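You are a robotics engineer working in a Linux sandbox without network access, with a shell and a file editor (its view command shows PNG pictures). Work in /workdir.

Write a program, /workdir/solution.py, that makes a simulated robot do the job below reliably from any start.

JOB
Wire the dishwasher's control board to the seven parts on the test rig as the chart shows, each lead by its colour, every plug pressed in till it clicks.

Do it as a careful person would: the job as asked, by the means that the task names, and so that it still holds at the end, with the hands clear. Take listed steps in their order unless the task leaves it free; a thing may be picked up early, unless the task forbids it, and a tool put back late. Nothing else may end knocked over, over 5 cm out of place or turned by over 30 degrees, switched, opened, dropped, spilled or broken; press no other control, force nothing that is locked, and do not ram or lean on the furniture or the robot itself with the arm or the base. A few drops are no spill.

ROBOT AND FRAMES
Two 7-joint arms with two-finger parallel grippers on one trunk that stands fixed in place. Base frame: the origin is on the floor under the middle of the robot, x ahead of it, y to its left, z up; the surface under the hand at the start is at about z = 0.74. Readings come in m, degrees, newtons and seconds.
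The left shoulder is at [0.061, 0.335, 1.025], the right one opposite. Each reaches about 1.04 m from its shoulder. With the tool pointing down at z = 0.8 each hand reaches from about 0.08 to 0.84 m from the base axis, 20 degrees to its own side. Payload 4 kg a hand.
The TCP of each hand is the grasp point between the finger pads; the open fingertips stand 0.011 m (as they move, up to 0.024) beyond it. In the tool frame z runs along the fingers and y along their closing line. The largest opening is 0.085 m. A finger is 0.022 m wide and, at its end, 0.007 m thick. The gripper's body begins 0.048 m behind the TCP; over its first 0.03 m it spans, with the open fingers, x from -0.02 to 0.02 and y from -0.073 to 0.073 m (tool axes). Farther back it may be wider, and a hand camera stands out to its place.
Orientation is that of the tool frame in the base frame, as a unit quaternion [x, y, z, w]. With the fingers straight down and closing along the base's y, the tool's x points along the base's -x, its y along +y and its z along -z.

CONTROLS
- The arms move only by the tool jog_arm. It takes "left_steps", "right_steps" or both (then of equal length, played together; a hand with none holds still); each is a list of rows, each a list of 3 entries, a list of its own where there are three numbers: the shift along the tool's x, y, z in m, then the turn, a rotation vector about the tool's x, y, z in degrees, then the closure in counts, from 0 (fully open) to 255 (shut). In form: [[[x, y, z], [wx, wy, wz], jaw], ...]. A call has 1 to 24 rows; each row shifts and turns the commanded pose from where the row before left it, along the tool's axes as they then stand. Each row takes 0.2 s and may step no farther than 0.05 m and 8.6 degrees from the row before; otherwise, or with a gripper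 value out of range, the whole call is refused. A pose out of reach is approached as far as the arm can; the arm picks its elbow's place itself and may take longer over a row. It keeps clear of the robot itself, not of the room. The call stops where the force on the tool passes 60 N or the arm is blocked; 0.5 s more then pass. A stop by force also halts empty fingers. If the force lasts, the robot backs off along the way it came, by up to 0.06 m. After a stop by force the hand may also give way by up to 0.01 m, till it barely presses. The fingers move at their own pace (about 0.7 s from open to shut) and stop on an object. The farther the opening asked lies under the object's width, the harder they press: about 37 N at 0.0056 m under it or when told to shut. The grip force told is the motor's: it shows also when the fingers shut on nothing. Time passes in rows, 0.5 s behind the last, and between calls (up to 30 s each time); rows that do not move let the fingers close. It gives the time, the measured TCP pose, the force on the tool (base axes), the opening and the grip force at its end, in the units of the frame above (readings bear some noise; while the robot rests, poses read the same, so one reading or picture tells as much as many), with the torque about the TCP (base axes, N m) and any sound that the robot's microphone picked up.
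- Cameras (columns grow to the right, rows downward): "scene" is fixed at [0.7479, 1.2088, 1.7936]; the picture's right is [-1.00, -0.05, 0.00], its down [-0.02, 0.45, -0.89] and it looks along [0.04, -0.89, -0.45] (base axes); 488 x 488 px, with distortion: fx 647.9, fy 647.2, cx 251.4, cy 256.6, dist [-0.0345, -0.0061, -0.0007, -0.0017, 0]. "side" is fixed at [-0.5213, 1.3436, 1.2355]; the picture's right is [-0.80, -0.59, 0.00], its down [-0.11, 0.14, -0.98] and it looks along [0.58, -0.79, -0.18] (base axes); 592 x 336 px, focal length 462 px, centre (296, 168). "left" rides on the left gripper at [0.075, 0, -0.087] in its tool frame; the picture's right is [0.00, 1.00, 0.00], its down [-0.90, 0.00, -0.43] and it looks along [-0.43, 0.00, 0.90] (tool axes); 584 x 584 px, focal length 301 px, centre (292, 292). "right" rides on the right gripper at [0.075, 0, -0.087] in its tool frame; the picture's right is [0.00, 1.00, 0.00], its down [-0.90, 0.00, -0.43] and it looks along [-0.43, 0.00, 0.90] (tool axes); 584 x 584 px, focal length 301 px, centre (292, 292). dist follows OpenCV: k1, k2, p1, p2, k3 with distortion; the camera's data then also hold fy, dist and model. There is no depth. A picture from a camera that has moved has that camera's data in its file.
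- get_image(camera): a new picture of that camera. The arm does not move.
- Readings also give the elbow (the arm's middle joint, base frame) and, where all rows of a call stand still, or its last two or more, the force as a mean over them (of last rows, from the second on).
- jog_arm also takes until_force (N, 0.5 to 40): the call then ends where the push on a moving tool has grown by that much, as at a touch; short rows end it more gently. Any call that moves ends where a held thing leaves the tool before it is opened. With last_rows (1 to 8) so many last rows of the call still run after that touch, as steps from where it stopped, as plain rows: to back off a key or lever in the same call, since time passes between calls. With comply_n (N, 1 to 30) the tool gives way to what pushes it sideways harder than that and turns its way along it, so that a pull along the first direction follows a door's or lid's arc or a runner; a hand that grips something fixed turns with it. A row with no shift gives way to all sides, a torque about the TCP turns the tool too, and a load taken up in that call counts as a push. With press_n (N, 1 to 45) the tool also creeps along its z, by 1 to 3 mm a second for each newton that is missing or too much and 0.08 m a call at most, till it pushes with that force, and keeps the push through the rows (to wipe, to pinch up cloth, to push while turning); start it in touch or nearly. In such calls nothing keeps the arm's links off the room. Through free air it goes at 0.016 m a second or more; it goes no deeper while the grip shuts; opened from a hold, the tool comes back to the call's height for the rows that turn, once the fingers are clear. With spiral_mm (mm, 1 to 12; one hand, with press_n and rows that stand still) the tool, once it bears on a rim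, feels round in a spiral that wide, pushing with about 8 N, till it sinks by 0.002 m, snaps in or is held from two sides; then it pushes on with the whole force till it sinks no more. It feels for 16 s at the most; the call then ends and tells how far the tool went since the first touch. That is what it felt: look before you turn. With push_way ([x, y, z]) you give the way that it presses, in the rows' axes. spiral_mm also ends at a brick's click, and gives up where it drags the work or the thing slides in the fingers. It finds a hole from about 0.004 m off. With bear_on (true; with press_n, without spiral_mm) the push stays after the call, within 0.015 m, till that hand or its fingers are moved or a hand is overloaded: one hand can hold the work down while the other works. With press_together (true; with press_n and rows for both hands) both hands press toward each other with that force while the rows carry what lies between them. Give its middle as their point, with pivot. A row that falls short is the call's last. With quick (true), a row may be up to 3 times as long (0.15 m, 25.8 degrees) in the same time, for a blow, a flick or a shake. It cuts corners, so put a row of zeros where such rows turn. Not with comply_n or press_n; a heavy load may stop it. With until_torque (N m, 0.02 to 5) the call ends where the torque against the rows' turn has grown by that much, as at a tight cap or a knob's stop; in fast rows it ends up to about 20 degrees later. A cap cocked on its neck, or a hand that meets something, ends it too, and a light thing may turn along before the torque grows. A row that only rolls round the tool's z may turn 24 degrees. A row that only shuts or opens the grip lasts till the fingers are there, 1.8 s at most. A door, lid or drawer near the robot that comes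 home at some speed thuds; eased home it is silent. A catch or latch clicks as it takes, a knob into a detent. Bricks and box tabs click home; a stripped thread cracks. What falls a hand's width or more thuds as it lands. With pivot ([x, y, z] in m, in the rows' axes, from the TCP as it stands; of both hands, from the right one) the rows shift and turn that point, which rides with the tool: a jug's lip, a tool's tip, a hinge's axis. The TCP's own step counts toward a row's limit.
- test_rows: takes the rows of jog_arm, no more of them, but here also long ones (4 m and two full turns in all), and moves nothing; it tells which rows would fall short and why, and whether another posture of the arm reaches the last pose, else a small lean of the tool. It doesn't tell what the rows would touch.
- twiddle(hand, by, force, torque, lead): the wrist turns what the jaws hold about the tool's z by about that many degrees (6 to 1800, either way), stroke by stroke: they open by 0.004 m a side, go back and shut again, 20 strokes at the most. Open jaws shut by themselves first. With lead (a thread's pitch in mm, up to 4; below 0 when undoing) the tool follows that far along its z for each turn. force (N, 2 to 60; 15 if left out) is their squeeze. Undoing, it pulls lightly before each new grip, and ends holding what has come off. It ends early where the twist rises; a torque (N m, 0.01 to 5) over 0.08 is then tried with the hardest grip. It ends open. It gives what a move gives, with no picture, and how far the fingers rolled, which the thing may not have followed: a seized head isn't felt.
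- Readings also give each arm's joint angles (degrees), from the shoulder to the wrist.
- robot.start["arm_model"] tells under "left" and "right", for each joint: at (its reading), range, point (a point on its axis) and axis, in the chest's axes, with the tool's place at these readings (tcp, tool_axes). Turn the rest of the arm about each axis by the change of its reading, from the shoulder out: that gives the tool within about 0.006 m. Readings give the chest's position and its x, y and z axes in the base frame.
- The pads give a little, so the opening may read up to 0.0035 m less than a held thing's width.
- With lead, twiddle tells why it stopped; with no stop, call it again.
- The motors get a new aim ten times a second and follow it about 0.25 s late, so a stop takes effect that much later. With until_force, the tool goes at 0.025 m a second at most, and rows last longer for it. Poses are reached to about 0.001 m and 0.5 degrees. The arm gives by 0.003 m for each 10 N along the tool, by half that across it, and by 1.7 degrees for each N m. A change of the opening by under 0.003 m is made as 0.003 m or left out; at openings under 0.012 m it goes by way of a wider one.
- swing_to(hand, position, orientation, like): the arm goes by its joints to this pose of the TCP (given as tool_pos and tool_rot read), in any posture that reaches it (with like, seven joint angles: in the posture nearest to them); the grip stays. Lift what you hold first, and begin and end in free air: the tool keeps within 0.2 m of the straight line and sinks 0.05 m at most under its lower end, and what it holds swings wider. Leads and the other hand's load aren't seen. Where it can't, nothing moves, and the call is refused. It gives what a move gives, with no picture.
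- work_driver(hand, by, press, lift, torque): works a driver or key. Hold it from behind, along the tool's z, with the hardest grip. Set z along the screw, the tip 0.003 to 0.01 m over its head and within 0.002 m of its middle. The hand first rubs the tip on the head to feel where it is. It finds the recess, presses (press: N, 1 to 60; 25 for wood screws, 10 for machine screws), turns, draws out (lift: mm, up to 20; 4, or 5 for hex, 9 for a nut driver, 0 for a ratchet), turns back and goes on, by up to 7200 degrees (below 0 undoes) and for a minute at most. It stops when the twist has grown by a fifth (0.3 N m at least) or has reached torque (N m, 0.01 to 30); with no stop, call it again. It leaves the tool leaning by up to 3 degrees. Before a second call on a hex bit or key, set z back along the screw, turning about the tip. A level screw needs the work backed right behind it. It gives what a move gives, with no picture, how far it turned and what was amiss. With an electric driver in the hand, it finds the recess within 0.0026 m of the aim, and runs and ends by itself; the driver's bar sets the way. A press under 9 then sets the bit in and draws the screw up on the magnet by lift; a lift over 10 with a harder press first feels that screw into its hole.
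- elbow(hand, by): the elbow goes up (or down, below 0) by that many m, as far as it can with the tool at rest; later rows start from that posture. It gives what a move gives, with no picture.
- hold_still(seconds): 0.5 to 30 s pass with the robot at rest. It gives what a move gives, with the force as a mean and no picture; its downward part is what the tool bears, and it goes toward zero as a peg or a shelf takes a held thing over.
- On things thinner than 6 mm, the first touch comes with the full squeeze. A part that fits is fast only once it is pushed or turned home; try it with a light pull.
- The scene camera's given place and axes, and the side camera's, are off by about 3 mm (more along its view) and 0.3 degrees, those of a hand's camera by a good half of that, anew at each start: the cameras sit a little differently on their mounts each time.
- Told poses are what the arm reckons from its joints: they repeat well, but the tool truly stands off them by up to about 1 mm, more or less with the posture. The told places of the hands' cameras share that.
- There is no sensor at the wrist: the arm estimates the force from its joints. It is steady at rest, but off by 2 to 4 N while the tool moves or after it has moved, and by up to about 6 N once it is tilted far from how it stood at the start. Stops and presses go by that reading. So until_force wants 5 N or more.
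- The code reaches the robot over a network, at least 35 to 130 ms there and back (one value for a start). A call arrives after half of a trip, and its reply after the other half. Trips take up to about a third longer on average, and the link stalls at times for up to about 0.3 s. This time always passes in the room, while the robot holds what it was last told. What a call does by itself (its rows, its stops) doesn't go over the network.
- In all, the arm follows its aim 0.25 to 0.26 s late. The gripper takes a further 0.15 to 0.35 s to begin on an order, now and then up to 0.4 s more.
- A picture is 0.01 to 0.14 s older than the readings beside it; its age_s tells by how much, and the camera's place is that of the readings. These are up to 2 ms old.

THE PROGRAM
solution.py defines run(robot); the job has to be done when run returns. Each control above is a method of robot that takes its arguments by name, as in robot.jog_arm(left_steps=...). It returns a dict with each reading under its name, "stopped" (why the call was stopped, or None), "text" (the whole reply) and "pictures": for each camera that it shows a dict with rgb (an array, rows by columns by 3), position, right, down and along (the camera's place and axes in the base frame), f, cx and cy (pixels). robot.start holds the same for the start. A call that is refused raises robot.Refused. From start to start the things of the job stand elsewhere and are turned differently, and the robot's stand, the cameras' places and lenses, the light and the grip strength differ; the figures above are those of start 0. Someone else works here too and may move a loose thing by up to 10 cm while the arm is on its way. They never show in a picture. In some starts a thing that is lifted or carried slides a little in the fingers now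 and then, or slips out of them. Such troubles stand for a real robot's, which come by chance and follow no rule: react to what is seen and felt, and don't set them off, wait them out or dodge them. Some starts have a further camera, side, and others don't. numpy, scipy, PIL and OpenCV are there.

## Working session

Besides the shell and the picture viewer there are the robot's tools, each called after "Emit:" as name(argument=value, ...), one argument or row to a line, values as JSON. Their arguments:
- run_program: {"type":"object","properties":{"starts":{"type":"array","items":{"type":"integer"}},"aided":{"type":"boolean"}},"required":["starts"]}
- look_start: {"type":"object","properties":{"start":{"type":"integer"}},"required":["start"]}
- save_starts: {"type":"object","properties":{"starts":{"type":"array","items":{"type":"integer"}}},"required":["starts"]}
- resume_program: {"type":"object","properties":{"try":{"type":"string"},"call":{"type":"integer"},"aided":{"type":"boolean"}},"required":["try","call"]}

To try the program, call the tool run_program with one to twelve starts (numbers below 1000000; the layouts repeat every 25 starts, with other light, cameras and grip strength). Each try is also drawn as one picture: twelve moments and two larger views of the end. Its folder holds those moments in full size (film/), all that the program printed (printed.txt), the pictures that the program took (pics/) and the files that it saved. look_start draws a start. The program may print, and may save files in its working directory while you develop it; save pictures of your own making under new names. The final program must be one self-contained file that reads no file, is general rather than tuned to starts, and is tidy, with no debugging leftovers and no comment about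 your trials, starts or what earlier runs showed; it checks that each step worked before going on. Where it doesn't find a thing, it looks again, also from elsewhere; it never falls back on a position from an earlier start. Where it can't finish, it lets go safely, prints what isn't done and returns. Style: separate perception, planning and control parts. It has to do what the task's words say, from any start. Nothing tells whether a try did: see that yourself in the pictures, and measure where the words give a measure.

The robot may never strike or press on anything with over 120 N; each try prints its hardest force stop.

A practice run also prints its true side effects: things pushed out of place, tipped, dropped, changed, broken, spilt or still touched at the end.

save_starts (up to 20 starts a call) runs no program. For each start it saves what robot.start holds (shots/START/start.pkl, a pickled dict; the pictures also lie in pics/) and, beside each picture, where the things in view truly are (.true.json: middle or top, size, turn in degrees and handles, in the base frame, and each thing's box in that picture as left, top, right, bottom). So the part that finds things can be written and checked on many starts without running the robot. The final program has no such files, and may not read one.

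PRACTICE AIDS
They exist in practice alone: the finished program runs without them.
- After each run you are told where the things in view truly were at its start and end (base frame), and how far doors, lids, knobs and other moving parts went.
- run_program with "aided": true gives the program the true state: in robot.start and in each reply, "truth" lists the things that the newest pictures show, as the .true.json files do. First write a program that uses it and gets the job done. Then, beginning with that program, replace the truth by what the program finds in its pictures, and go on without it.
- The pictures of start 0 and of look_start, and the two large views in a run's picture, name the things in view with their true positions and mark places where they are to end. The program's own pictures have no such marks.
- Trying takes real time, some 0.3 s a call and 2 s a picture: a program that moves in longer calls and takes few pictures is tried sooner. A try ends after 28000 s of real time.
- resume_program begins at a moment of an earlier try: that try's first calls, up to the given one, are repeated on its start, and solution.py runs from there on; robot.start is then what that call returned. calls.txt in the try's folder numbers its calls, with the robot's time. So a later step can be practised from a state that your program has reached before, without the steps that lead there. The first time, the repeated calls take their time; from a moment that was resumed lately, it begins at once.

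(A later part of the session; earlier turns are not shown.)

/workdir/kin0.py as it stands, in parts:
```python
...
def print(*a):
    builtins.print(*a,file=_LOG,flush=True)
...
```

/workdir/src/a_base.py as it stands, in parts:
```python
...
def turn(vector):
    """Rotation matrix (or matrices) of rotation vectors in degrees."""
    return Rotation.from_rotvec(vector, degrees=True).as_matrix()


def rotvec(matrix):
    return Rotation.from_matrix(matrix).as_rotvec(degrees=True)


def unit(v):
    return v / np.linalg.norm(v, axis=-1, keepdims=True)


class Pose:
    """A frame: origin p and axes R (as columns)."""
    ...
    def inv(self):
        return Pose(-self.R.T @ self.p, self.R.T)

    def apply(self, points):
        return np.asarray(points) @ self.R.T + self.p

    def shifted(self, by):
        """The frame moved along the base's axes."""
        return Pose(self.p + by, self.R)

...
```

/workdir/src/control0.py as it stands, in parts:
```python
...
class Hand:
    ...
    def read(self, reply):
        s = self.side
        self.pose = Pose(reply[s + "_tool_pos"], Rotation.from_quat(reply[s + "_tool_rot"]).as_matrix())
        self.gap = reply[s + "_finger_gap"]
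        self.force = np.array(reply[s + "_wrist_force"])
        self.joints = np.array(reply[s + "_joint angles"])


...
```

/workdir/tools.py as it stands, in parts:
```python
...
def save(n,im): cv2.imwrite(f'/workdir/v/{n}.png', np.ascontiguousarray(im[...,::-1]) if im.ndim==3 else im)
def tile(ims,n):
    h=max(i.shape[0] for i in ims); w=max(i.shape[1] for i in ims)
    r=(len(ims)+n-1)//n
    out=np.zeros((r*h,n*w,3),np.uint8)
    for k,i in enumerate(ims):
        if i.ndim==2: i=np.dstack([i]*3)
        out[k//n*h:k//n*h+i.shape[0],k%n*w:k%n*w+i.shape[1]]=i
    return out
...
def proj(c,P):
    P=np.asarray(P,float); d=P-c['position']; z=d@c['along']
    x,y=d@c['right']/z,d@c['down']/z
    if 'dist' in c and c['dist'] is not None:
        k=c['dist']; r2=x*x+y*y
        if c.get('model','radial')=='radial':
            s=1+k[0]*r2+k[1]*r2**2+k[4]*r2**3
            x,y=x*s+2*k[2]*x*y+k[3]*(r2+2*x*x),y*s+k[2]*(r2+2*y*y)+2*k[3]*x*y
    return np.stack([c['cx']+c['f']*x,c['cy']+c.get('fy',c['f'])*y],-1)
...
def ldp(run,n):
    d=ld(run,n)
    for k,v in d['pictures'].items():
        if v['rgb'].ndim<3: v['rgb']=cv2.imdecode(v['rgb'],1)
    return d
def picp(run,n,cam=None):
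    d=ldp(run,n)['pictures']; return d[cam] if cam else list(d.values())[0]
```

```bash
cd /workdir && cat > src/b_model.py <<'E'


# ======================================================================================
# What is known of the job, the parts and the hands (m, degrees)
# ======================================================================================

# The rig's frame: origin in the mouth of J4, x towards the parts, y towards J1.
SOCKETS = {f"J{i}": (0.0, (4 - i) * 0.046, 0.0) for i in range(1, 8)}
SOCKETS.update({
    "door latch": (0.100, 0.15, -0.006), "flow meter": (0.100, 0.05, -0.006),
    "dispenser": (0.100, -0.05, -0.006), "water valve": (0.100, -0.15, -0.006),
    "drain pump": (0.175, 0.12, -0.006), "heater": (0.175, 0.0, -0.006), "dry fan": (0.175, -0.12, -0.006),
})
SLOT = np.array([0.0042, 0.0062])       # half sizes of a socket's dark mouth
RIG_HEIGHT = 0.780                      # about; measured at every start
TRAY_BELOW_RIG = 0.036

# The wiring chart, in the order of work: the long leads to the back row come first.
CHART = {
    "blue": ("J1", "drain pump"), "red": ("J3", "heater"), "black": ("J4", "dry fan"),
    "yellow": ("J2", "door latch"), "green": ("J5", "flow meter"),
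    "purple": ("J7", "dispenser"), "orange": ("J6", "water valve"),
}
# Hue, its tolerance, and the least saturation.
HUES = {"red": (3, 11, 0.45), "orange": (21, 9, 0.55), "yellow": (48, 13, 0.42),
        "green": (124, 28, 0.30), "blue": (226, 20, 0.30), "purple": (281, 25, 0.30)}

# A plug's frame: origin in the middle of the body's front face, x through its thickness,
# y along its width, z out of its nose. Boxes are (middle, half sizes).
BODY = np.array([[0, 0, -0.012], [0.006, 0.0085, 0.012]])
NOSE = np.array([[0, 0, 0.0045], [0.003, 0.0055, 0.0045]])

# Edges of one half of the open gripper as its own camera should show them:
# two ends (pixels from the picture's middle, at 301.3 px focal length) and their depths.
OUTLINE = np.array([[-109.0, 50.2, -104.9, 70.6, 0.120, 0.124], [-104.2, 86.8, -134.8, 156.1, 0.122, 0.094],
                    [-150.4, 179.7, -128.8, 231.1, 0.065, 0.055], [-64.1, 199.5, -44.0, 199.5, 0.065, 0.065],
                    [-185.3, 105.0, -156.2, 66.5, 0.098, 0.108], [-106.6, 227.0, -79.2, 213.0, 0.063, 0.066]])
OUTLINE_FOCAL = 301.3
TIP = 0.0245                            # the nearly shut fingertips, beyond the TCP


def gripper_boxes(gap):
    """The gripper at this opening as boxes in its tool frame."""
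    tip = TIP - 0.0135 * (gap / 0.085) ** 2
    boxes = [[[0, 0, -0.058], [0.02, 0.045, 0.02]]]
    for side in (-1, 1):
        boxes += [[[0, side * (gap / 2 + 0.004), tip - 0.02], [0.011, 0.004, 0.02]],
                  [[0, side * (gap / 2 + 0.011), tip - 0.024], [0.008, 0.005, 0.02]],
                  [[0, side * (gap / 2 + 0.012), tip - 0.045], [0.016, 0.013, 0.012]],
                  [[0, side * (gap / 4 + 0.036), tip - 0.070], [0.02, 0.037 - gap / 4, 0.024]]]
    return np.array(boxes)
E
cat > src/c_percept.py <<'E'


# ======================================================================================
# Perception
# ======================================================================================

def search(score, spread, rounds=9, count=160):
    """Cross-entropy search round zero for the offset that scores best: (offset, score)."""
    rng = np.random.default_rng(0)
    spread = np.array(spread, float)
    elite = np.zeros((1, len(spread)))
    tries = rng.standard_normal((6 * count, len(spread)))
    for _ in range(rounds):
        tries = np.vstack([tries, elite[:3]])
        elite = tries[np.argsort(-score(tries * spread))[:count // 8]]
        covariance = 1.4 * np.atleast_2d(np.cov(elite.T)) + 1e-7 * np.eye(len(spread))
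        tries = rng.multivariate_normal(elite.mean(0), covariance, count)
    best = elite.mean(0) * spread
    return best, float(score(best[None])[0])


def sample(image, uv):
    """The image between its pixels; zero outside it."""
    flat = uv.reshape(len(uv), -1, 2).astype(np.float32)
    return cv2.remap(image, flat, None, cv2.INTER_LINEAR).reshape(uv.shape[:-1] + image.shape[2:])


def ramp(value, low, high):
    return np.clip((value - low) / (high - low), 0, 1)


def camera_offset(pictures):
    """Where a hand camera truly sits, in its told axes, from the outline of the open gripper."""
    brightest = np.max([p["rgb"].max(2) for p in pictures], axis=0)
    grey = cv2.GaussianBlur(np.minimum(brightest, 130).astype(np.float32), (0, 0), 0.7)
    ends = [np.c_[OUTLINE[:, i:i + 2] / OUTLINE_FOCAL, np.ones(len(OUTLINE))] * OUTLINE[:, [4 + i // 2]] for i in (0, 2)]
    points = np.linspace(*ends, 8, axis=1).reshape(-1, 3)
    outward = np.repeat(unit(OUTLINE[:, 2:4] - OUTLINE[:, :2])[:, ::-1] * [1.2, -1.2], 8, axis=0)
    points, outward = np.vstack([points, points * [-1, 1, 1]]), np.vstack([outward, outward * [-1, 1]])
    middle = np.array([pictures[0]["cx"], pictures[0]["cy"]]) - 0.5

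    def score(offsets):
        q = points - offsets[:, None]
        uv = middle + pictures[0]["f"] * q[..., :2] / q[..., 2:]
        return (sample(grey, uv + outward) - sample(grey, uv - outward)).mean(1)

    offset, contrast = search(score, [0.0015, 0.0015, 0.0025], count=240)
    return offset if contrast > 25 else np.zeros(3)


class View:
    """A hand camera's picture, its true place, and how far off the grippers are in it."""

    def __init__(self, picture, offset, grippers):
        axes = np.array([picture["right"], picture["down"], picture["along"]]).T
        self.camera = Pose(picture["position"], axes).along(offset)
        self.f, self.middle = picture["f"], np.array([picture["cx"], picture["cy"]]) - 0.5
        self.rgb = cv2.GaussianBlur(picture["rgb"].astype(np.float32) / 255, (0, 0), 0.6)
        self.hue, self.saturation, self.value = cv2.split(cv2.cvtColor(self.rgb, cv2.COLOR_RGB2HSV))
        self.gripper_depth = self._depth_of(grippers)

    def project(self, points):
        q = (points - self.camera.p) @ self.camera.R
        return self.middle + self.f * q[..., :2] / np.maximum(q[..., 2:], 0.01)

    def depth(self, point):
        return (point - self.camera.p) @ self.camera.R[:, 2]

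    def _depth_of(self, grippers):
        height, width = self.value.shape
        u, v = np.meshgrid(np.arange(0, width, 2) + 0.5, np.arange(0, height, 2) + 0.5)
        rays = np.stack([(u - self.middle[0]) / self.f, (v - self.middle[1]) / self.f, np.ones_like(u)])
        depth = np.full(u.shape, 9, np.float32)
        for pose, gap in grippers:
            eye = pose.inv() @ self.camera
            slowness = (1 / (np.tensordot(eye.R, rays, 1) + 1e-12)).astype(np.float32)
            for middle, half in gripper_boxes(gap):
                a, b = (np.float32(middle + s * half - eye.p)[:, None, None] * slowness for s in (-1, 1))
                enter, leave = np.minimum(a, b).max(0), np.maximum(a, b).min(0)
                depth = np.where((enter < leave) & (enter > 0), np.minimum(depth, enter), depth)
        return cv2.resize(depth, (width, height), interpolation=cv2.INTER_NEAREST)

    def clear(self, depth=5.0, margin=2):
        """1 where no gripper stands nearer than this depth."""
        return cv2.erode(np.float32(self.gripper_depth > depth), np.ones((2 * margin + 1,) * 2))

    def coloured(self, colour):
        """How much each pixel looks like a lead of this colour, 0 to 1."""
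        if colour == "black":
            return ramp(self.value, 0.5, 0.2) * ramp(self.saturation * self.value, 0.16, 0.09)
        hue, tolerance, least = HUES[colour]
        off = np.abs((self.hue - hue + 180) % 360 - 180)
        return (ramp(off, 1.3 * tolerance, 0.7 * tolerance) * ramp(self.saturation, least - 0.08, least + 0.1)
                * ramp(self.saturation * self.value, 0.05, 0.13))

    def pale(self):
        """How much each pixel looks like a plug's white nose."""
        return ramp(self.saturation, 0.45, 0.3) * ramp(self.value, 0.15, 0.4)


class Plan:
    """A grid over the table, to look at pictures from straight above (rows along x, columns along y)."""

    def __init__(self, cell, height, low=(0.45, -1.0), high=(1.0, 0.25)):
        self.cell = cell
        x, y = np.meshgrid(*(np.arange(a, b, cell) for a, b in zip(low, high)), indexing="ij")
        self.points = np.dstack([x, y, np.full_like(x, height)])

    def of(self, view, image):
        return sample(image, view.project(self.points))

    def patch(self, x_range, y_range, yaw, reach):
        """A filter that takes the mean over a turned rectangle."""
        steps = np.arange(-round(reach / self.cell), round(reach / self.cell) + 1) * self.cell
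        local = np.dstack(np.meshgrid(steps, steps, indexing="ij")) @ turn(Z * yaw)[:2, :2]
        inside = np.ones(local.shape[:2], np.float32)
        for k, (low, high) in enumerate((x_range, y_range)):
            inside *= ramp(np.minimum(local[..., k] - low, high - local[..., k]), -self.cell / 2, self.cell / 2)
        return inside / inside.sum()


# ---- the rig

def spot_rig(view, names=tuple(SOCKETS)):
    """The rig's rough pose: where the most dark mouths in bright frames fall on its sockets."""
    plan = Plan(0.0015, RIG_HEIGHT - 0.003)
    grey = plan.of(view, view.value)

    def mean(x_range, y_range):
        return cv2.filter2D(grey, -1, plan.patch(x_range, y_range, 0, 0.012))

    frame = np.min([mean((-0.008, -0.005), (-0.006, 0.006)), mean((0.005, 0.008), (-0.006, 0.006)),
                    mean((-0.004, 0.004), (-0.0105, -0.007)), mean((-0.004, 0.004), (0.007, 0.0105))], axis=0)
    mouths = ramp((frame - mean((-0.003, 0.003), (-0.005, 0.005))) / (frame + 0.1), 0.05, 0.4)
    mouths = cv2.GaussianBlur(cv2.dilate(mouths, np.ones((3, 3))), (0, 0), 0.7)
    places = np.array([SOCKETS[name] for name in names])
    best = (-1.0, None)
    for yaw in np.arange(-30, 30.1, 1.0):
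        shifts = np.rint(places @ turn(Z * yaw).T / plan.cell).astype(int)
        votes = sum(np.roll(mouths, -shift[:2], (0, 1)) for shift in shifts)
        if votes.max() > best[0]:
            x, y, _ = plan.points[np.unravel_index(votes.argmax(), votes.shape)]
            best = (votes.max(), Pose([x, y, RIG_HEIGHT], turn(Z * yaw)))
    return best[1], best[0]


def mouth_contrast(views, middles, axes):
    """How dark the sockets' mouths are against their frames: (tries, sockets), the best of the views' mean."""
    rim = np.array([[s, t] for s in (-1, 1) for t in (-0.6, 0, 0.6)] + [[t, s] for s in (-1, 1) for t in (-0.5, 0.5)])
    across = np.trunc(rim)
    rings = np.array([rim * SLOT + across * gap for gap in (-0.0020, -0.0008, 0.0008, 0.0020)])
    points = middles[:, :, None, None] + np.einsum("nij,rkj->nrki", axes[:, :, :2], rings)[:, None]
    total = weight = 0
    for view, image in views:
        grey, clear = np.moveaxis(sample(image, view.project(points)), -1, 0)
        inner, outer = grey[:, :, :2].mean(2), grey[:, :, 2:].mean(2)
        seen = clear.min(2)
        total = total + (seen * (outer - inner) / (outer + 0.1)).mean(-1)
        weight = weight + seen.mean(-1)
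    return total / np.maximum(weight, 1)


def fit_rig(views, rig, names, spread):
    """The rig's pose refined on these sockets (spread: x, y, z, yaw), and each one's contrast."""
    views = [(view, np.dstack([view.value, view.clear()])) for view in views]
    places = np.array([SOCKETS[name] for name in names])

    def contrast(offsets):
        axes = turn(offsets[:, 3:] * Z) @ rig.R
        middles = rig.p + offsets[:, None, :3] + places @ axes.transpose(0, 2, 1)
        return mouth_contrast(views, middles, axes)

    offset, _ = search(lambda offsets: contrast(offsets).sum(1), spread, rounds=8, count=100)
    return Pose(rig.p + offset[:3], turn(offset[3] * Z) @ rig.R), contrast(offset[None])[0]


# ---- plugs

def box_edges(box):
    """A box's twelve edges: points along each, and the outward axes of its two faces."""
    middle, half = box
    points, faces = [], []
    for k in range(3):
        along, a, b = np.roll(np.eye(3), -k, axis=0)
        for s, t in ((-1, -1), (-1, 1), (1, -1), (1, 1)):
            points.append([middle + half * (s * a + t * b + f * along) for f in (-0.75, -0.25, 0.25, 0.75)])
            faces.append([s * a, t * b])
    return np.array(points), np.array(faces)


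class PlugEvidence:
    """Tells how well a plug of one colour, at given poses, matches one view."""

    EDGES = [box_edges(BODY), box_edges(NOSE)]
    CORD = np.array([[0, 0, z] for z in (-0.027, -0.031, -0.035)])

    def __init__(self, view, colour, near):
        self.view = view
        clear = view.clear() if colour == "black" else view.clear(view.depth(near) - 0.004, 1)
        self.images = [np.dstack([view.rgb, view.coloured(colour)]), np.dstack([view.rgb, view.pale()])]
        self.clear = [clear, view.clear(view.depth(near), 0)]

    def outline(self, part, p, R):
        """The mean contrast along the outline of the body (0) or the nose (1)."""
        points, faces = self.EDGES[part]
        eye = np.einsum("nij,ni->nj", R, self.view.camera.p - p)
        facing = np.einsum("efj,nej->nef", faces, eye[:, None] - points[:, 0]) > 0
        edges = np.argsort(facing[..., 0] == facing[..., 1], axis=1, kind="stable")[:, :6]
        on_outline = np.take_along_axis(facing[..., 0] != facing[..., 1], edges, 1)
        uv = self.view.project(p[:, None, None] + points[edges] @ R.transpose(0, 2, 1)[:, None])
        along = uv[:, :, -1] - uv[:, :, 0]
        length = np.linalg.norm(along, axis=-1) * on_outline
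        centre = self.view.project(p + R @ (BODY, NOSE)[part][0])
        outward = unit(along[..., ::-1] * [1, -1] + 1e-9)
        outward = (outward * np.sign((outward * (uv[:, :, 0] - centre[:, None])).sum(-1))[..., None])[:, :, None]
        scale = self.view.f / self.view.depth(p[0])
        total = 0
        for step in (1.0, max(1.8, 0.0016 * scale)):
            inner, outer = (sample(self.images[part], uv + s * step * outward) for s in (-1, 1))
            jump = np.abs(inner[..., :3] - outer[..., :3]).max(-1)
            match = inner[..., 3] * (0.1 + jump / (jump + 0.1))
            if part == 0:
                match = match * (1 - 0.5 * outer[..., 3] * (outer[..., :3].sum(-1) < inner[..., :3].sum(-1) + 0.1))
                match = match - 0.25 * (1 - inner[..., 3])
            total = total + (match * sample(self.clear[part], uv)).mean(-1)
        return (total * length).sum(1) / (2 * length.sum(1) + 1e-9)

    def __call__(self, p, R):
        uv = self.view.project(p[:, None] + self.CORD @ R.transpose(0, 2, 1))
        cord = (sample(self.images[0], uv)[..., 3] * sample(self.clear[0], uv)).mean(1)
        return self.outline(0, p, R) + 0.4 * self.outline(1, p, R) + 0.12 * cord


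def fit_plug(views, colour, guess, shift, twist, stiffness=0.01):
    """The pose near the guess that matches the views best, and the match (about 1 in clear sight).

    shift and twist tell how far it may lie off along and about the guess's own axes."""
    evidence = [PlugEvidence(view, colour, guess.apply(BODY[0])) for view in views]
    spread = np.r_[shift, twist] + 1e-6

    def poses(offsets):
        R = guess.R @ turn(offsets[:, 3:])
        return guess.apply(BODY[0] + offsets[:, :3]) - R @ BODY[0], R

    def match(offsets):
        return np.mean([e(*poses(offsets)) for e in evidence], axis=0)

    offset, _ = search(lambda o: match(o) - stiffness * ((o / spread) ** 2).sum(1), spread, rounds=10)
    p, R = poses(offset[None])
    return Pose(p[0], R[0]), float(match(offset[None])[0])


def lying(place, yaw):
    """The frame of a plug that lies flat, its nose towards yaw."""
    nose = turn(Z * yaw) @ X
    return Pose(place, np.array([-Z, np.cross(nose, -Z), nose]).T)


def spot_plugs(view, colour, height, allowed, count=3):
    """Rough poses of what looks most like lying plugs of this colour, where allowed(points) holds."""
    plan = Plan(0.002, height)
    clear = view.clear()
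    body, bright = plan.of(view, view.coloured(colour) * clear), plan.of(view, view.value * view.pale())
    responses = []
    yaws = np.arange(0, 360, 15)
    for yaw in yaws:
        def patch(x_range, y_range):
            return plan.patch(x_range, y_range, yaw, 0.036)

        beside = (patch((-0.012, 0.012), (0.012, 0.017)) + patch((-0.012, 0.012), (-0.017, -0.012))) / 2
        nose = patch((0.014, 0.020), (-0.004, 0.004))
        cord = patch((-0.032, -0.016), (-0.002, 0.002)) - patch((-0.032, -0.016), (-0.010, 0.010))
        shape = patch((-0.011, 0.011), (-0.007, 0.007)) - 0.7 * beside - 0.3 * nose + 0.4 * cord
        responses.append(cv2.filter2D(body, -1, shape) + 0.3 * cv2.filter2D(bright, -1, nose - beside))
    best = np.max(responses, axis=0) * allowed(plan.points)
    found = []
    while len(found) < count and best.max() > 0.25:
        cell = np.unravel_index(best.argmax(), best.shape)
        middle = plan.points[cell]
        found.append(lying(middle, yaws[np.argmax([r[cell] for r in responses])]).along(-BODY[0]))
        best[np.linalg.norm(plan.points - middle, axis=-1) < 0.016] = 0
    return found
E
cat > off.py <<'E'
# offline helpers
from tools import *
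import time
for _f in ('a_base','b_model','c_percept'): exec(open(f'/workdir/src/{_f}.py').read())
np.set_printoptions(precision=2,suppress=True,linewidth=200)
def hp(d,s): return Pose(d[s+'_tool_pos'],Rotation.from_quat(d[s+'_tool_rot']).as_matrix())
def mkview(d,off,cam=None):
    cam=cam or list(d['pictures'])[0]
    return View(d['pictures'][cam],off[cam],[(hp(d,s),d[s+'_finger_gap']) for s in ('left','right')])
def calib(run):
    s=ldp(run,'start')['pictures']
    return {'right':camera_offset([s['right'],picp(run,'ov')]),'left':camera_offset([s['left'],picp(run,'l0')])}
def draw(v,poses,k=4,half=40,col=(0,255,255),at=None):
    c=v.project((at or poses[0]).apply(BODY[0])); M=np.array([[k,0,(half-c[0])*k],[0,k,(half-c[1])*k]])
    im=cv2.warpAffine((v.rgb*255).astype(np.uint8),M,(2*half*k,2*half*k),flags=cv2.INTER_CUBIC)
    for j,P in enumerate(poses):
        for m,h in (BODY,NOSE):
            C=np.array([[a,b,c_] for a in(-1,1) for b in(-1,1) for c_ in(-1,1)])*h+m
            uv=v.project(P.apply(C))@M[:,:2].T+M[:,2]
            cv2.polylines(im,[cv2.convexHull((uv*16).astype(np.int32))],True,[col,(255,0,255),(255,255,255)][j%3],1,cv2.LINE_AA,4)
    return im
E
cat > /tmp/t.py <<'E'
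from off import *
S=[0,1,5,6,9,11,16,19,22,24]; res=[]
for s in S:
    run=f'009_start{s}'; t=time.time(); off=calib(run); t1=time.time()
    ov=mkview(ldp(run,'ov'),off); t2=time.time(); rig,v=spot_rig(ov); t3=time.time()
    V=[mkview(ldp(run,n),off) for n in ('rig0','rig1')]
    r2,c=fit_rig(V,rig,list(SOCKETS),[.002,.002,.003,.6]); t4=time.time()
    print(s,off['right']*1e3,round(v,1),rig.p*1e3,r2.p*1e3,rotvec(r2.R)[2].round(2),c.min().round(2),c.mean().round(2),np.diff([t,t1,t2,t3,t4]))
    res.append([fit_rig(V,r2,[n],[.001,.001,.001,1e-6])[0].p-r2.p for n in SOCKETS])
res=np.array(res)*1e3
for n,m,sd in zip(SOCKETS,np.median(res,0),res.std(0)): print(n,m,sd)
im=(V[0].rgb*255).astype(np.uint8); im[V[0].clear()==0]//=2; im[V[0].clear()==0,0]+=60
v=mkview(ldp(run,'lt0'),off); i2=(v.rgb*255).astype(np.uint8); i2[v.clear()==0]//=2; i2[v.clear()==0,0]+=60
save('a',tile([im,i2],2))
E
python3 /tmp/t.py
```

```text
0 [ 0.88 -1.32 -0.29] 13.8 [ 573. -385.  780.] [ 573.68 -386.07  780.46] -1.44 0.0 0.49 [0.1  0.02 0.14 0.13]
1 [-1.95  0.95  1.5 ] 13.7 [ 598.5 -380.5  780. ] [ 597.43 -382.06  780.11] 1.43 0.0 0.54 [0.08 0.01 0.11 0.11]
5 [-0.03  1.83 -2.11] 12.9 [ 598.5 -358.   780. ] [ 599.   -357.51  781.35] 0.26 0.0 0.6 [0.08 0.01 0.11 0.1 ]
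6 [-0.79  1.24  1.62] 13.0 [ 583.5 -406.   780. ] [ 584.22 -405.64  781.03] 0.04 0.0 0.53 [0.08 0.01 0.12 0.11]
9 [-0.99  0.55  0.21] 13.1 [ 574.5 -383.5  780. ] [ 575.46 -383.53  780.56] 0.6 0.0 0.61 [0.09 0.01 0.12 0.11]
11 [-0.93  1.19 -0.83] 13.0 [ 582. -361.  780.] [ 582.34 -361.    780.67] -1.14 0.0 0.59 [0.09 0.01 0.12 0.12]
16 [ 0.24 -0.53 -0.86] 13.0 [ 573. -364.  780.] [ 573.43 -364.7   781.08] -0.16 0.0 0.6 [0.09 0.01 0.12 0.12]
19 [-0.4   1.26 -1.9 ] 14.0 [ 576.  -392.5  780. ] [ 576.12 -394.25  780.72] -1.66 0.08 0.49 [0.09 0.01 0.12 0.12]
22 [-0.25 -0.97 -2.42] 13.9 [ 582.  -392.5  780. ] [ 581.34 -393.    780.91] 1.26 -0.01 0.53 [0.09 0.02 0.12 0.13]
24 [-1.79 -0.95  1.16] 13.0 [ 579.  -443.5  780. ] [ 579.56 -443.77  779.8 ] -0.38 0.0 0.55 [0.1  0.02 0.13 0.14]
J1 [-0.54 -0.84 -1.24] [2.11 1.05 1.41]
J2 [-0.6   0.7  -2.68] [0.25 0.3  1.19]
J3 [-0.77  0.14 -3.09] [0.45 0.42 1.97]
J4 [-0.16  0.01 -2.44] [0.54 0.53 2.34]
J5 [-0.59  0.25 -3.11] [0.35 0.54 1.08]
J6 [-0.64 -0.53 -3.21] [0.33 0.31 1.05]
J7 [-0.31 -0.77 -0.51] [2.44 0.89 1.12]
door latch [ 0.59  1.33 -2.54] [0.5  0.68 1.37]
flow meter [ 0.51  0.36 -1.42] [0.31 0.24 0.83]
dispenser [ 0.43 -0.21 -1.53] [0.33 0.28 0.98]
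water valve [ 0.33 -0.87 -1.12] [0.52 0.9  1.64]
drain pump [ 1.04  0.72 -1.35] [0.85 0.66 1.23]
heater [ 1.08  0.03 -1.64] [0.72 0.11 1.02]
dry fan [ 1.25 -0.93 -1.99] [0.73 0.59 1.17]
```

View /workdir/v/a.png

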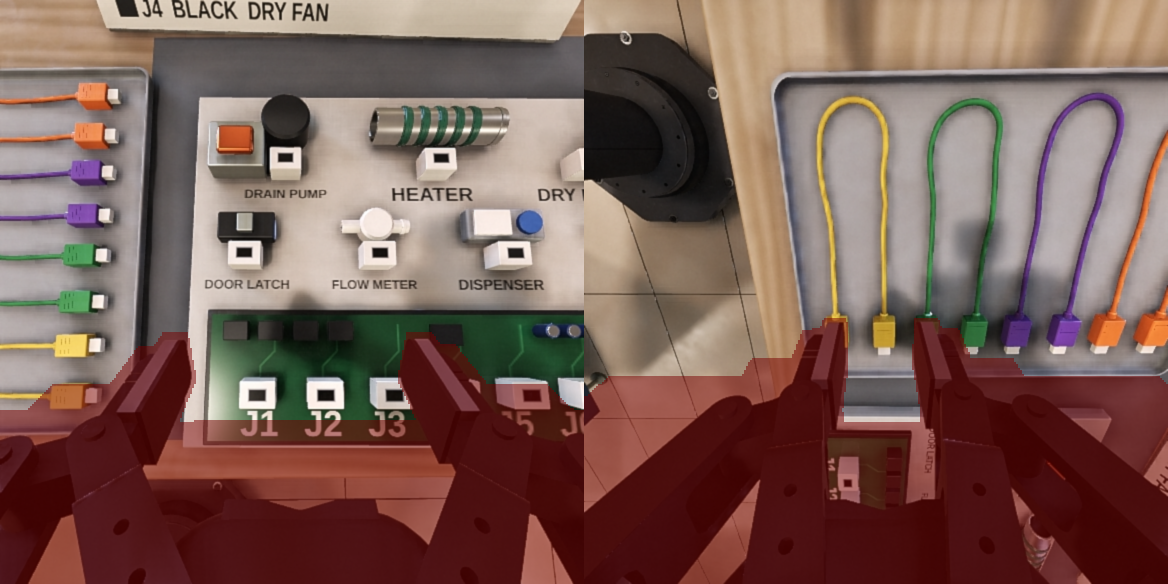

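```bash
cd /workdir && python3 - <<'E'
import re
s=open('src/b_model.py').read()
i=s.index('    boxes = [[[0, 0, -0.058]'); j=s.index('    return np.array(boxes)')
s=s[:i]+'''    boxes = [[[0, 0, -0.064], [0.014, 0.04, 0.016]]]
    for side in (-1, 1):
        boxes += [[[0, side * (gap / 2 + 0.004), tip - 0.019], [0.011, 0.004, 0.019]],
                  [[0, side * (gap / 2 + 0.011), tip - 0.026], [0.007, 0.004, 0.02]],
                  [[0, side * (gap / 2 + 0.012), tip - 0.052], [0.015, 0.012, 0.018]],
                  [[0, side * (gap / 4 + 0.038), tip - 0.072], [0.009, 0.033 - gap / 4, 0.03]]]
'''+s[j:]
open('src/b_model.py','w').write(s)
E
cat > /tmp/t.py <<'E'
from off import *
S=[0,1,5,6,9,11,16,19,22,24]; acc=[]
g=np.arange(-14,14.1,.25)*1e-3; G=np.dstack([*np.meshgrid(g,g,indexing='ij'),np.zeros((len(g),)*2)])
for s in S:
    run=f'009_start{s}'; off=calib(run)
    ov=mkview(ldp(run,'ov'),off); rig,v=spot_rig(ov)
    V=[mkview(ldp(run,n),off) for n in ('rig0','rig1')]
    r2,c=fit_rig(V,rig,list(SOCKETS),[.002,.002,.003,.6])
    for n in ['J4','J3','J5','heater','flow meter','dispenser']:
        for v in V:
            r3,c=fit_rig([v],r2,[n],[.001,.001,1e-6,1e-6])
            if c[0]>0.5: a=sample(v.value,v.project(r3.apply(G+SOCKETS[n]))); acc.append(a/np.percentile(a,90))
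m=np.mean(acc,0); print(len(acc)); print(m[56:,56][:44:2]); print(m[56,56:][:56:2])
ims=[]
for v in (V[0],mkview(ldp(run,'lt0'),off),mkview(ld('008_start2','l1')|{k:v for k,v in []},off) if 0 else V[1]):
    i2=(v.rgb*255).astype(np.uint8); i2[v.clear()==0,0]|=64; ims.append(i2[280:])
save('a',tile(ims[:2]+[up((m*230).clip(0,255).astype(np.uint8),2.6)],3))
E
python3 /tmp/t.py
```

```text
89
[0.09 0.09 0.09 0.09 0.1  0.15 0.28 0.48 0.71 0.87 0.96 0.98 0.99 0.98 0.98 0.98 0.94 0.83 0.67 0.54 0.47 0.46]
[0.09 0.09 0.09 0.09 0.09 0.1  0.1  0.1  0.11 0.15 0.28 0.49 0.73 0.9  0.98 1.   1.   0.99 0.99 0.99 1.   1.   0.98 0.93 0.83 0.73 0.67 0.64]
```

View /workdir/v/a.png

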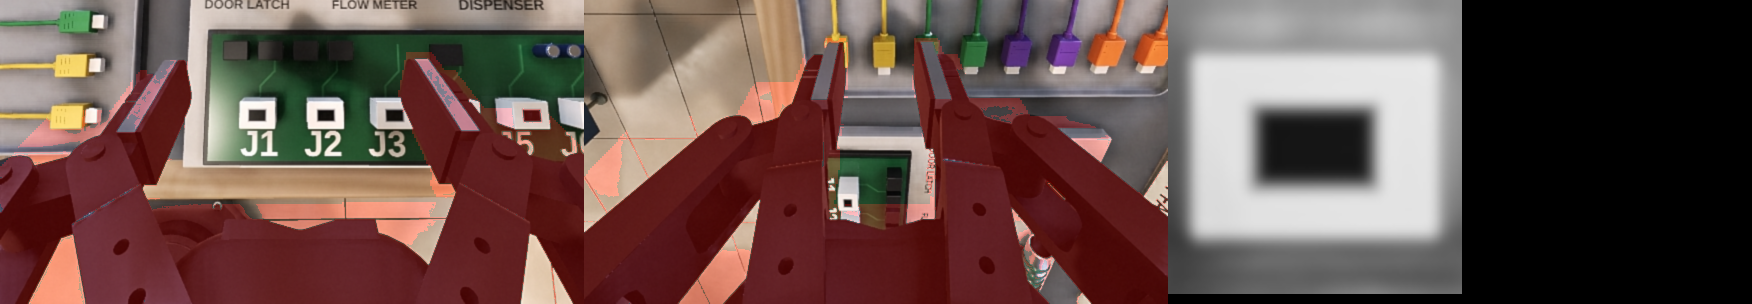

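```bash
cd /workdir && sed -i 's/SLOT = np.array(\[0.0042, 0.0062\])/SLOT = np.array([0.0036, 0.0056])/' src/b_model.py && cat > /tmp/t.py <<'E'
from off import *
S=[0,1,5,6,9,11,16,19,22,24]; res=[]; E=[]; ims=[]
for s in S:
    run=f'009_start{s}'; off=calib(run)
    ov=mkview(ldp(run,'ov'),off); rig,v=spot_rig(ov)
    V=[mkview(ldp(run,n),off) for n in ('rig0','rig1')]
    r2,c=fit_rig(V,rig,list(SOCKETS),[.002,.002,.003,.6])
    res.append([fit_rig(V+[ov],r2,[n],[.001,.001,.001,1e-6])[0].p-r2.p for n in SOCKETS])
    def allowed(P):
        q=r2.inv().apply(P); return ~((np.abs(q[...,1])<0.2)&(q[...,0]<0.25))&~((q[...,0]>0.23)&(np.abs(q[...,1])<0.25))&(P[...,0]>0.53)&(P[...,0]<0.9)
    o=[]; t=time.time(); e=[]
    for col in CHART:
        C=spot_plugs(ov,col,0.752,allowed); F=[fit_plug([ov],col,P.shifted([0,0,-.002]),[0,.002,.002],[8,0,0]) for P in C]
        o.append(col[:3]+' '+' '.join('%d:%.2f'%(round(np.degrees(np.arctan2(P.R[1,2],P.R[0,2]))),m) for P,m in F))
        for n in ['rt0','rt1','lt0','lt1','lt2']:
            d=ldp(run,n); v=mkview(d,off)
            for P,_ in F[:2]:
                uv=v.project(P.p)
                if not(200<uv[0]<384 and uv[1]<330): continue
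                Q,m=fit_plug([v],col,P,[0,.003,.003],[8,0,0])
                T=[np.array(x['centre']) for x in d['truth'] if x['name']==col+' harness plug']
                if T:
                    dd=min((Q.apply([0,0,-.0075])-x for x in T),key=np.linalg.norm)
                    if np.linalg.norm(dd)<.02: e.append(np.r_[dd[:2]*1e3,m,n[0]=='r'])
                if col in('black','orange') and len(ims)<24 and n in('rt1','lt2') and s!=0: ims.append(lab(draw(v,[Q],3,35),'%.2f'%m))
    e=np.array(e); r=e[:,3]>0
    print(s,round(r2.p[2]*1e3,1),' | '.join(o)); print('    R',e[r,:3].mean(0),e[r,:3].std(0),'L',e[~r,:3].mean(0),e[~r,:3].std(0))
res=np.array(res)*1e3
for n,m,sd in zip(SOCKETS,np.median(res,0),res.std(0)): print(n,m,sd)
save('a',tile(ims,8))
E
time python3 /tmp/t.py
```

```text
0 780.5 blu 90:0.81 90:0.73 -71:0.37 | red 90:0.93 90:0.75 -73:0.50 | bla -3:0.27 103:0.45 90:0.68 | yel -88:0.78 -89:0.80 69:0.50 | gre -91:0.58 -91:0.57 77:0.33 | pur -92:0.62 -92:0.62 72:0.38 | ora -92:0.53 -90:0.51 63:0.44
    R [-0.65 -0.16  0.91] [0.11 0.22 0.01] L [0.33 0.23 0.95] [0.24 0.31 0.05]
1 780.2 blu 97:0.64 97:0.60 -103:0.23 | red 97:0.85 96:0.77 -105:0.27 | bla 94:0.94 77:0.60 63:0.60 | yel -97:0.77 -97:0.80 101:0.52 | gre -97:0.63 -97:0.61 99:0.29 | pur -98:0.68 -96:0.67 104:0.29 | ora -98:0.64 -97:0.63 60:0.44
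    R [0.5  0.17 1.  ] [0.31 0.08 0.03] L [ 0.2  -0.08  1.  ] [0.4  0.58 0.09]
5 781.4 blu 94:0.62 94:0.58 -65:0.21 | red 93:0.97 94:0.85 -109:0.35 | bla 92:0.96 92:0.96 -8:0.25 | yel -87:0.88 -87:0.91 72:0.53 | gre -87:0.72 -87:0.75 77:0.43 | pur -89:0.63 -88:0.62 74:0.39 | ora -86:0.88 -86:0.93 72:0.52
    R [-0.03 -0.68  0.89] [0.13 0.08 0.05] L [-0.22  0.41  0.94] [0.26 0.3  0.06]
6 781.0 blu 89:0.86 89:0.81 -74:0.52 | red 90:1.01 91:0.94 -72:0.57 | bla -159:0.31 88:0.84 80:0.47 | yel -89:0.85 -88:0.73 70:0.53 | gre -90:0.75 -90:0.73 74:0.47 | pur -90:0.74 -91:0.73 72:0.42 | ora -88:0.78 -89:0.83 69:0.39
    R [-0.8  -0.08  0.97] [0.13 0.21 0.03] L [ 0.98 -0.65  0.97] [0.19 0.35 0.04]
9 780.6 blu 88:0.77 89:0.80 -74:0.38 | red 88:0.96 88:0.94 -75:0.52 | bla 87:0.96 -5:0.17 97:0.50 | yel -90:0.91 -92:0.93 71:0.61 | gre -90:0.73 -90:0.69 74:0.45 | pur -89:0.79 -89:0.80 71:0.47 | ora -90:0.92 -89:0.89 66:0.56
    R [-0.41  0.46  1.  ] [0.11 0.25 0.04] L [-0.21  1.09  0.94] [0.23 0.21 0.08]
11 780.8 blu 90:0.89 90:0.82 -71:0.42 | red 90:0.97 90:0.86 -71:0.57 | bla 88:0.93 7:0.28 -153:0.41 | yel -88:0.67 -87:0.53 72:0.43 | gre -87:0.71 -87:0.66 78:0.40 | pur -87:0.82 -87:0.83 76:0.54 | ora -87:0.66 -86:0.61 69:0.46
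    R [-0.27 -0.01  1.02] [0.06 0.13 0.02] L [0.58 0.19 0.96] [0.19 0.33 0.07]
16 781.1 blu 87:0.77 88:0.72 -78:0.40 | red 87:0.91 86:0.91 -76:0.52 | bla -16:0.54 0:0.18 -92:0.54 | yel -89:0.89 -89:0.93 112:0.61 | gre -91:0.81 -90:0.84 75:0.56 | pur -90:0.76 -91:0.78 74:0.45 | ora -88:0.91 -87:0.86 68:0.54
    R [ 0.25 -0.23  1.01] [0.11 0.33 0.03] L [0.29 0.66 0.95] [0.2  0.14 0.05]
19 780.4 blu 90:0.63 89:0.68 -76:0.36 | red 89:0.79 88:0.78 -75:0.42 | bla -8:0.45 -88:0.53 -87:0.55 | yel -85:0.86 -84:0.88 74:0.53 | gre -85:0.69 -86:0.65 78:0.44 | pur -87:0.65 -87:0.67 79:0.38 | ora -84:0.82 -84:0.79 71:0.53
    R [-0.21 -0.03  1.04] [0.13 0.39 0.02] L [0.41 0.07 0.94] [0.43 0.45 0.06]
22 780.7 blu 88:0.80 88:0.73 -77:0.44 | red 87:0.84 87:0.89 -74:0.47 | bla -13:0.41 -88:0.55 -162:0.34 | yel -90:0.85 -92:0.78 71:0.50 | gre -90:0.62 -90:0.59 76:0.34 | pur -90:0.67 -91:0.68 73:0.39 | ora -89:0.66 -89:0.57 66:0.40
    R [-0.18 -0.86  1.  ] [0.13 0.1  0.03] L [0.68 0.38 0.96] [0.22 0.23 0.07]
24 779.9 blu 90:0.86 89:0.88 -76:0.54 | red 90:0.82 89:0.88 -75:0.56 | bla 88:0.88 89:0.92 -89:0.58 | yel -90:0.85 -89:0.48 71:0.50 | gre -90:0.71 -89:0.67 72:0.43 | pur -89:0.95 -90:0.91 75:0.48 | ora -89:0.80 -89:0.82 66:0.52
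    R [ 0.35 -0.2   1.18] [0.3  0.18 0.06] L [nan nan nan] [nan nan nan]
J1 [-0.01  0.62 -1.41] [1.15 1.04 1.01]
J2 [-0.02  0.27 -0.08] [0.24 0.55 1.5 ]
J3 [-0.06  0.11 -0.96] [0.33 0.37 1.83]
J4 [0.06 0.09 0.25] [0.21 0.45 1.41]
J5 [-0.12 -0.06 -0.72] [0.3  0.34 1.83]
J6 [ 0.01 -0.31  0.05] [0.33 0.36 1.67]
J7 [ 0.04 -0.47 -0.21] [0.49 0.51 1.01]
door latch [ 0.21  0.41 -0.59] [0.61 0.97 1.87]
flow meter [ 0.4   0.28 -0.91] [0.3  0.39 0.89]
dispenser [ 0.33 -0.2  -1.01] [0.25 0.15 0.79]
water valve [ 0.22 -0.55 -0.71] [0.28 0.63 1.28]
drain pump [ 0.66  0.34 -1.09] [0.59 0.66 0.83]
heater [ 0.72 -0.05 -1.14] [0.62 0.21 0.84]
dry fan [ 0.78 -0.42 -0.96] [0.58 0.4  1.07]/tmp/t.py:27: RuntimeWarning: Mean of empty slice.
  print(s,round(r2.p[2]*1e3,1),' | '.join(o)); print('    R',e[r,:3].mean(0),e[r,:3].std(0),'L',e[~r,:3].mean(0),e[~r,:3].std(0))
numpy/_core/_methods.py:136: RuntimeWarning: invalid value encountered in divide
  ret = um.true_divide(
numpy/_core/_methods.py:222: RuntimeWarning: Degrees of freedom <= 0 for slice
  ret = _var(a, axis=axis, dtype=dtype, out=out, ddof=ddof,
numpy/_core/_methods.py:180: RuntimeWarning: invalid value encountered in divide
  arrmean = um.true_divide(arrmean, div, out=arrmean,
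numpy/_core/_methods.py:211: RuntimeWarning: invalid value encountered in divide
  ret = um.true_divide(

real	0m57.349s
user	0m57.548s
sys	0m0.349s
```

View /workdir/v/a.png

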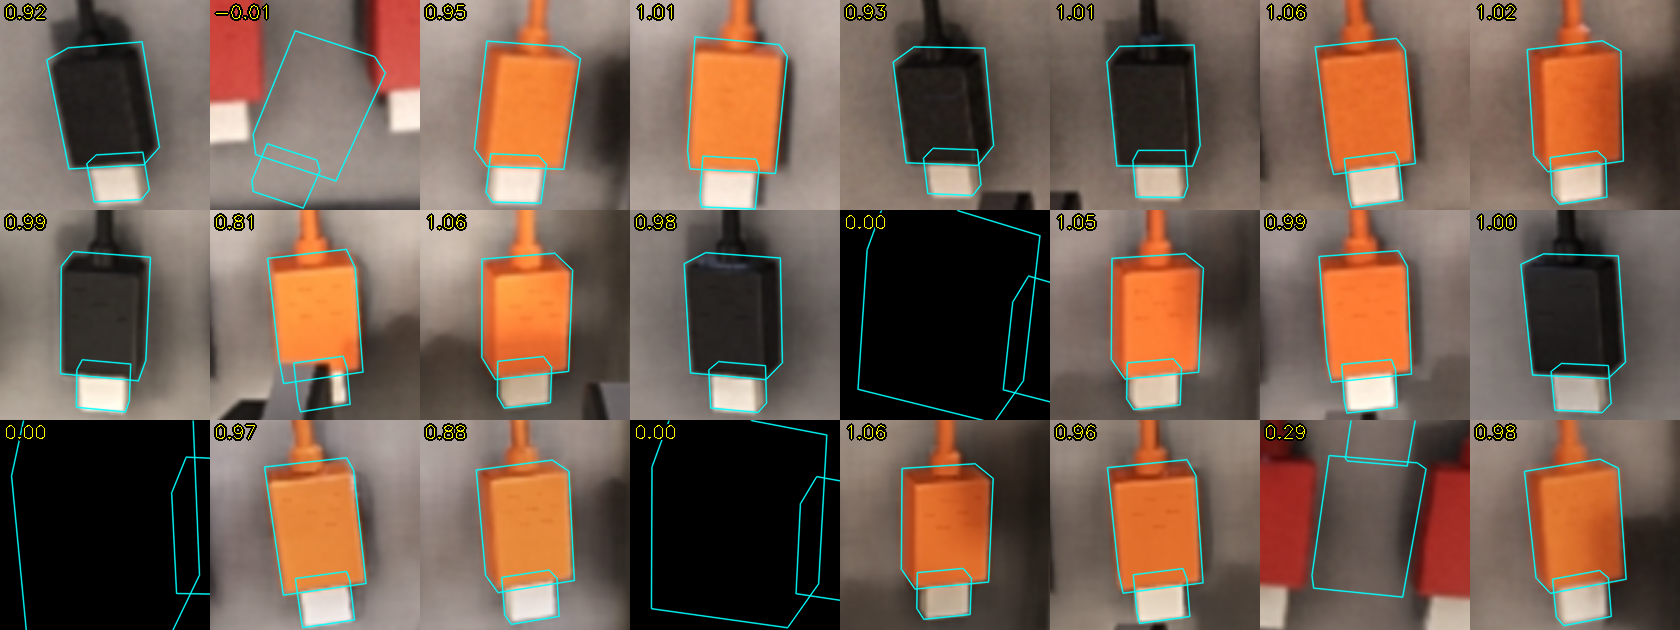

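```bash
cd /workdir && python3 - <<'E'
s=open('src/c_percept.py').read()
s=s.replace('''    def coloured(self, colour):
        """How much each pixel looks like a lead of this colour, 0 to 1."""
        if colour == "black":
            return ramp(self.value, 0.5, 0.2) * ramp(self.saturation * self.value, 0.16, 0.09)
''','''    def coloured(self, colour, depth):
        """How much each pixel looks like a lead of this colour at about this depth, 0 to 1."""
        if colour == "black":
            around = cv2.morphologyEx(self.value, cv2.MORPH_CLOSE, np.ones((2 * int(0.02 * self.f / depth) + 1,) * 2))
            return (ramp(self.value / (around + 0.01), 0.85, 0.6) * ramp(self.value, 0.55, 0.4)
                    * ramp(self.saturation * self.value, 0.14, 0.08))
''')
s=s.replace("view.coloured(colour)])","view.coloured(colour, view.depth(near))])")
s=s.replace("view.coloured(colour) * clear","view.coloured(colour, view.camera.p[2] - height) * clear")
open('src/c_percept.py','w').write(s)
E
cat > /tmp/t.py <<'E'
from off import *
S=[0,1,5,6,9,11,16,19,22,24]; res=[]; E=[]; ims=[]
for s in S:
    run=f'009_start{s}'; off=calib(run)
    ov=mkview(ldp(run,'ov'),off); r2,v=spot_rig(ov)
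    def allowed(P):
        q=r2.inv().apply(P); return ~((np.abs(q[...,1])<0.2)&(q[...,0]<0.25))&~((q[...,0]>0.23)&(np.abs(q[...,1])<0.25))&(P[...,0]>0.53)&(P[...,0]<0.9)
    col='black'
    C=spot_plugs(ov,col,0.752,allowed,6); F=[fit_plug([ov],col,P.shifted([0,0,-.002]),[0,.002,.002],[8,0,0]) for P in C]
    print(s,' '.join('%d,%d,%d:%.2f'%(*(P.p[:2]*1e3),round(np.degrees(np.arctan2(P.R[1,2],P.R[0,2]))),m) for P,m in F))
    u,v=ov.project(np.array([.77,-.7,.75])).astype(int); u=min(u,540)
    ims.append(np.vstack([up((ov.rgb*255).astype(np.uint8)[v-30:v+40,u-44:u+44],3),up(np.dstack([(ov.coloured(col,.47)*255).astype(np.uint8)]*3)[v-30:v+40,u-44:u+44],3)]))
save('a',tile(ims,5))
E
time python3 /tmp/t.py
```

```text
0 795,-650,88:0.91 858,85,-2:0.31 705,-674,-87:0.40 628,-641,105:0.63 667,-641,101:0.60 670,-678,-97:0.42
1 794,-657,95:1.00 756,-662,96:0.89 705,10,-90:0.73 707,-691,-84:0.58 743,65,7:0.37 866,85,5:0.31
5 799,-644,92:1.03 706,-644,100:0.60 762,-647,92:1.00 847,77,-13:0.41 867,-807,24:0.35 807,-814,21:0.48
6 704,-647,97:0.55 797,-653,88:1.04 759,-653,88:1.04 667,-678,-92:0.53 702,45,-168:0.50 667,-643,98:0.64
9 563,-120,-80:0.59 795,-664,87:1.04 705,-687,-88:0.63 848,-123,-105:0.46 758,-663,86:0.95 702,-653,97:0.68
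11 801,-667,88:1.07 710,-693,-89:0.70 843,84,7:0.34 706,-659,100:0.71 708,63,-161:0.44 676,-695,-86:0.48
16 706,-704,-92:0.62 856,57,-13:0.40 754,56,-16:0.59 703,-671,99:0.59 846,-862,3:0.31 590,14,-94:0.52
19 598,10,-80:0.54 844,88,-2:0.35 668,-677,98:0.55 854,-862,7:0.26 670,-712,-89:0.47 709,6,-92:0.50
22 558,50,-162:0.32 565,-122,-80:0.55 856,53,-15:0.60 596,-593,175:0.30 707,-93,92:0.61 635,-93,94:0.55
24 703,-746,-90:0.73 668,-747,-86:0.51 794,-721,88:0.99 848,0,-9:0.46 555,-642,179:0.34 631,-747,-90:0.57
real	0m11.781s
user	0m11.787s
sys	0m0.141s
```

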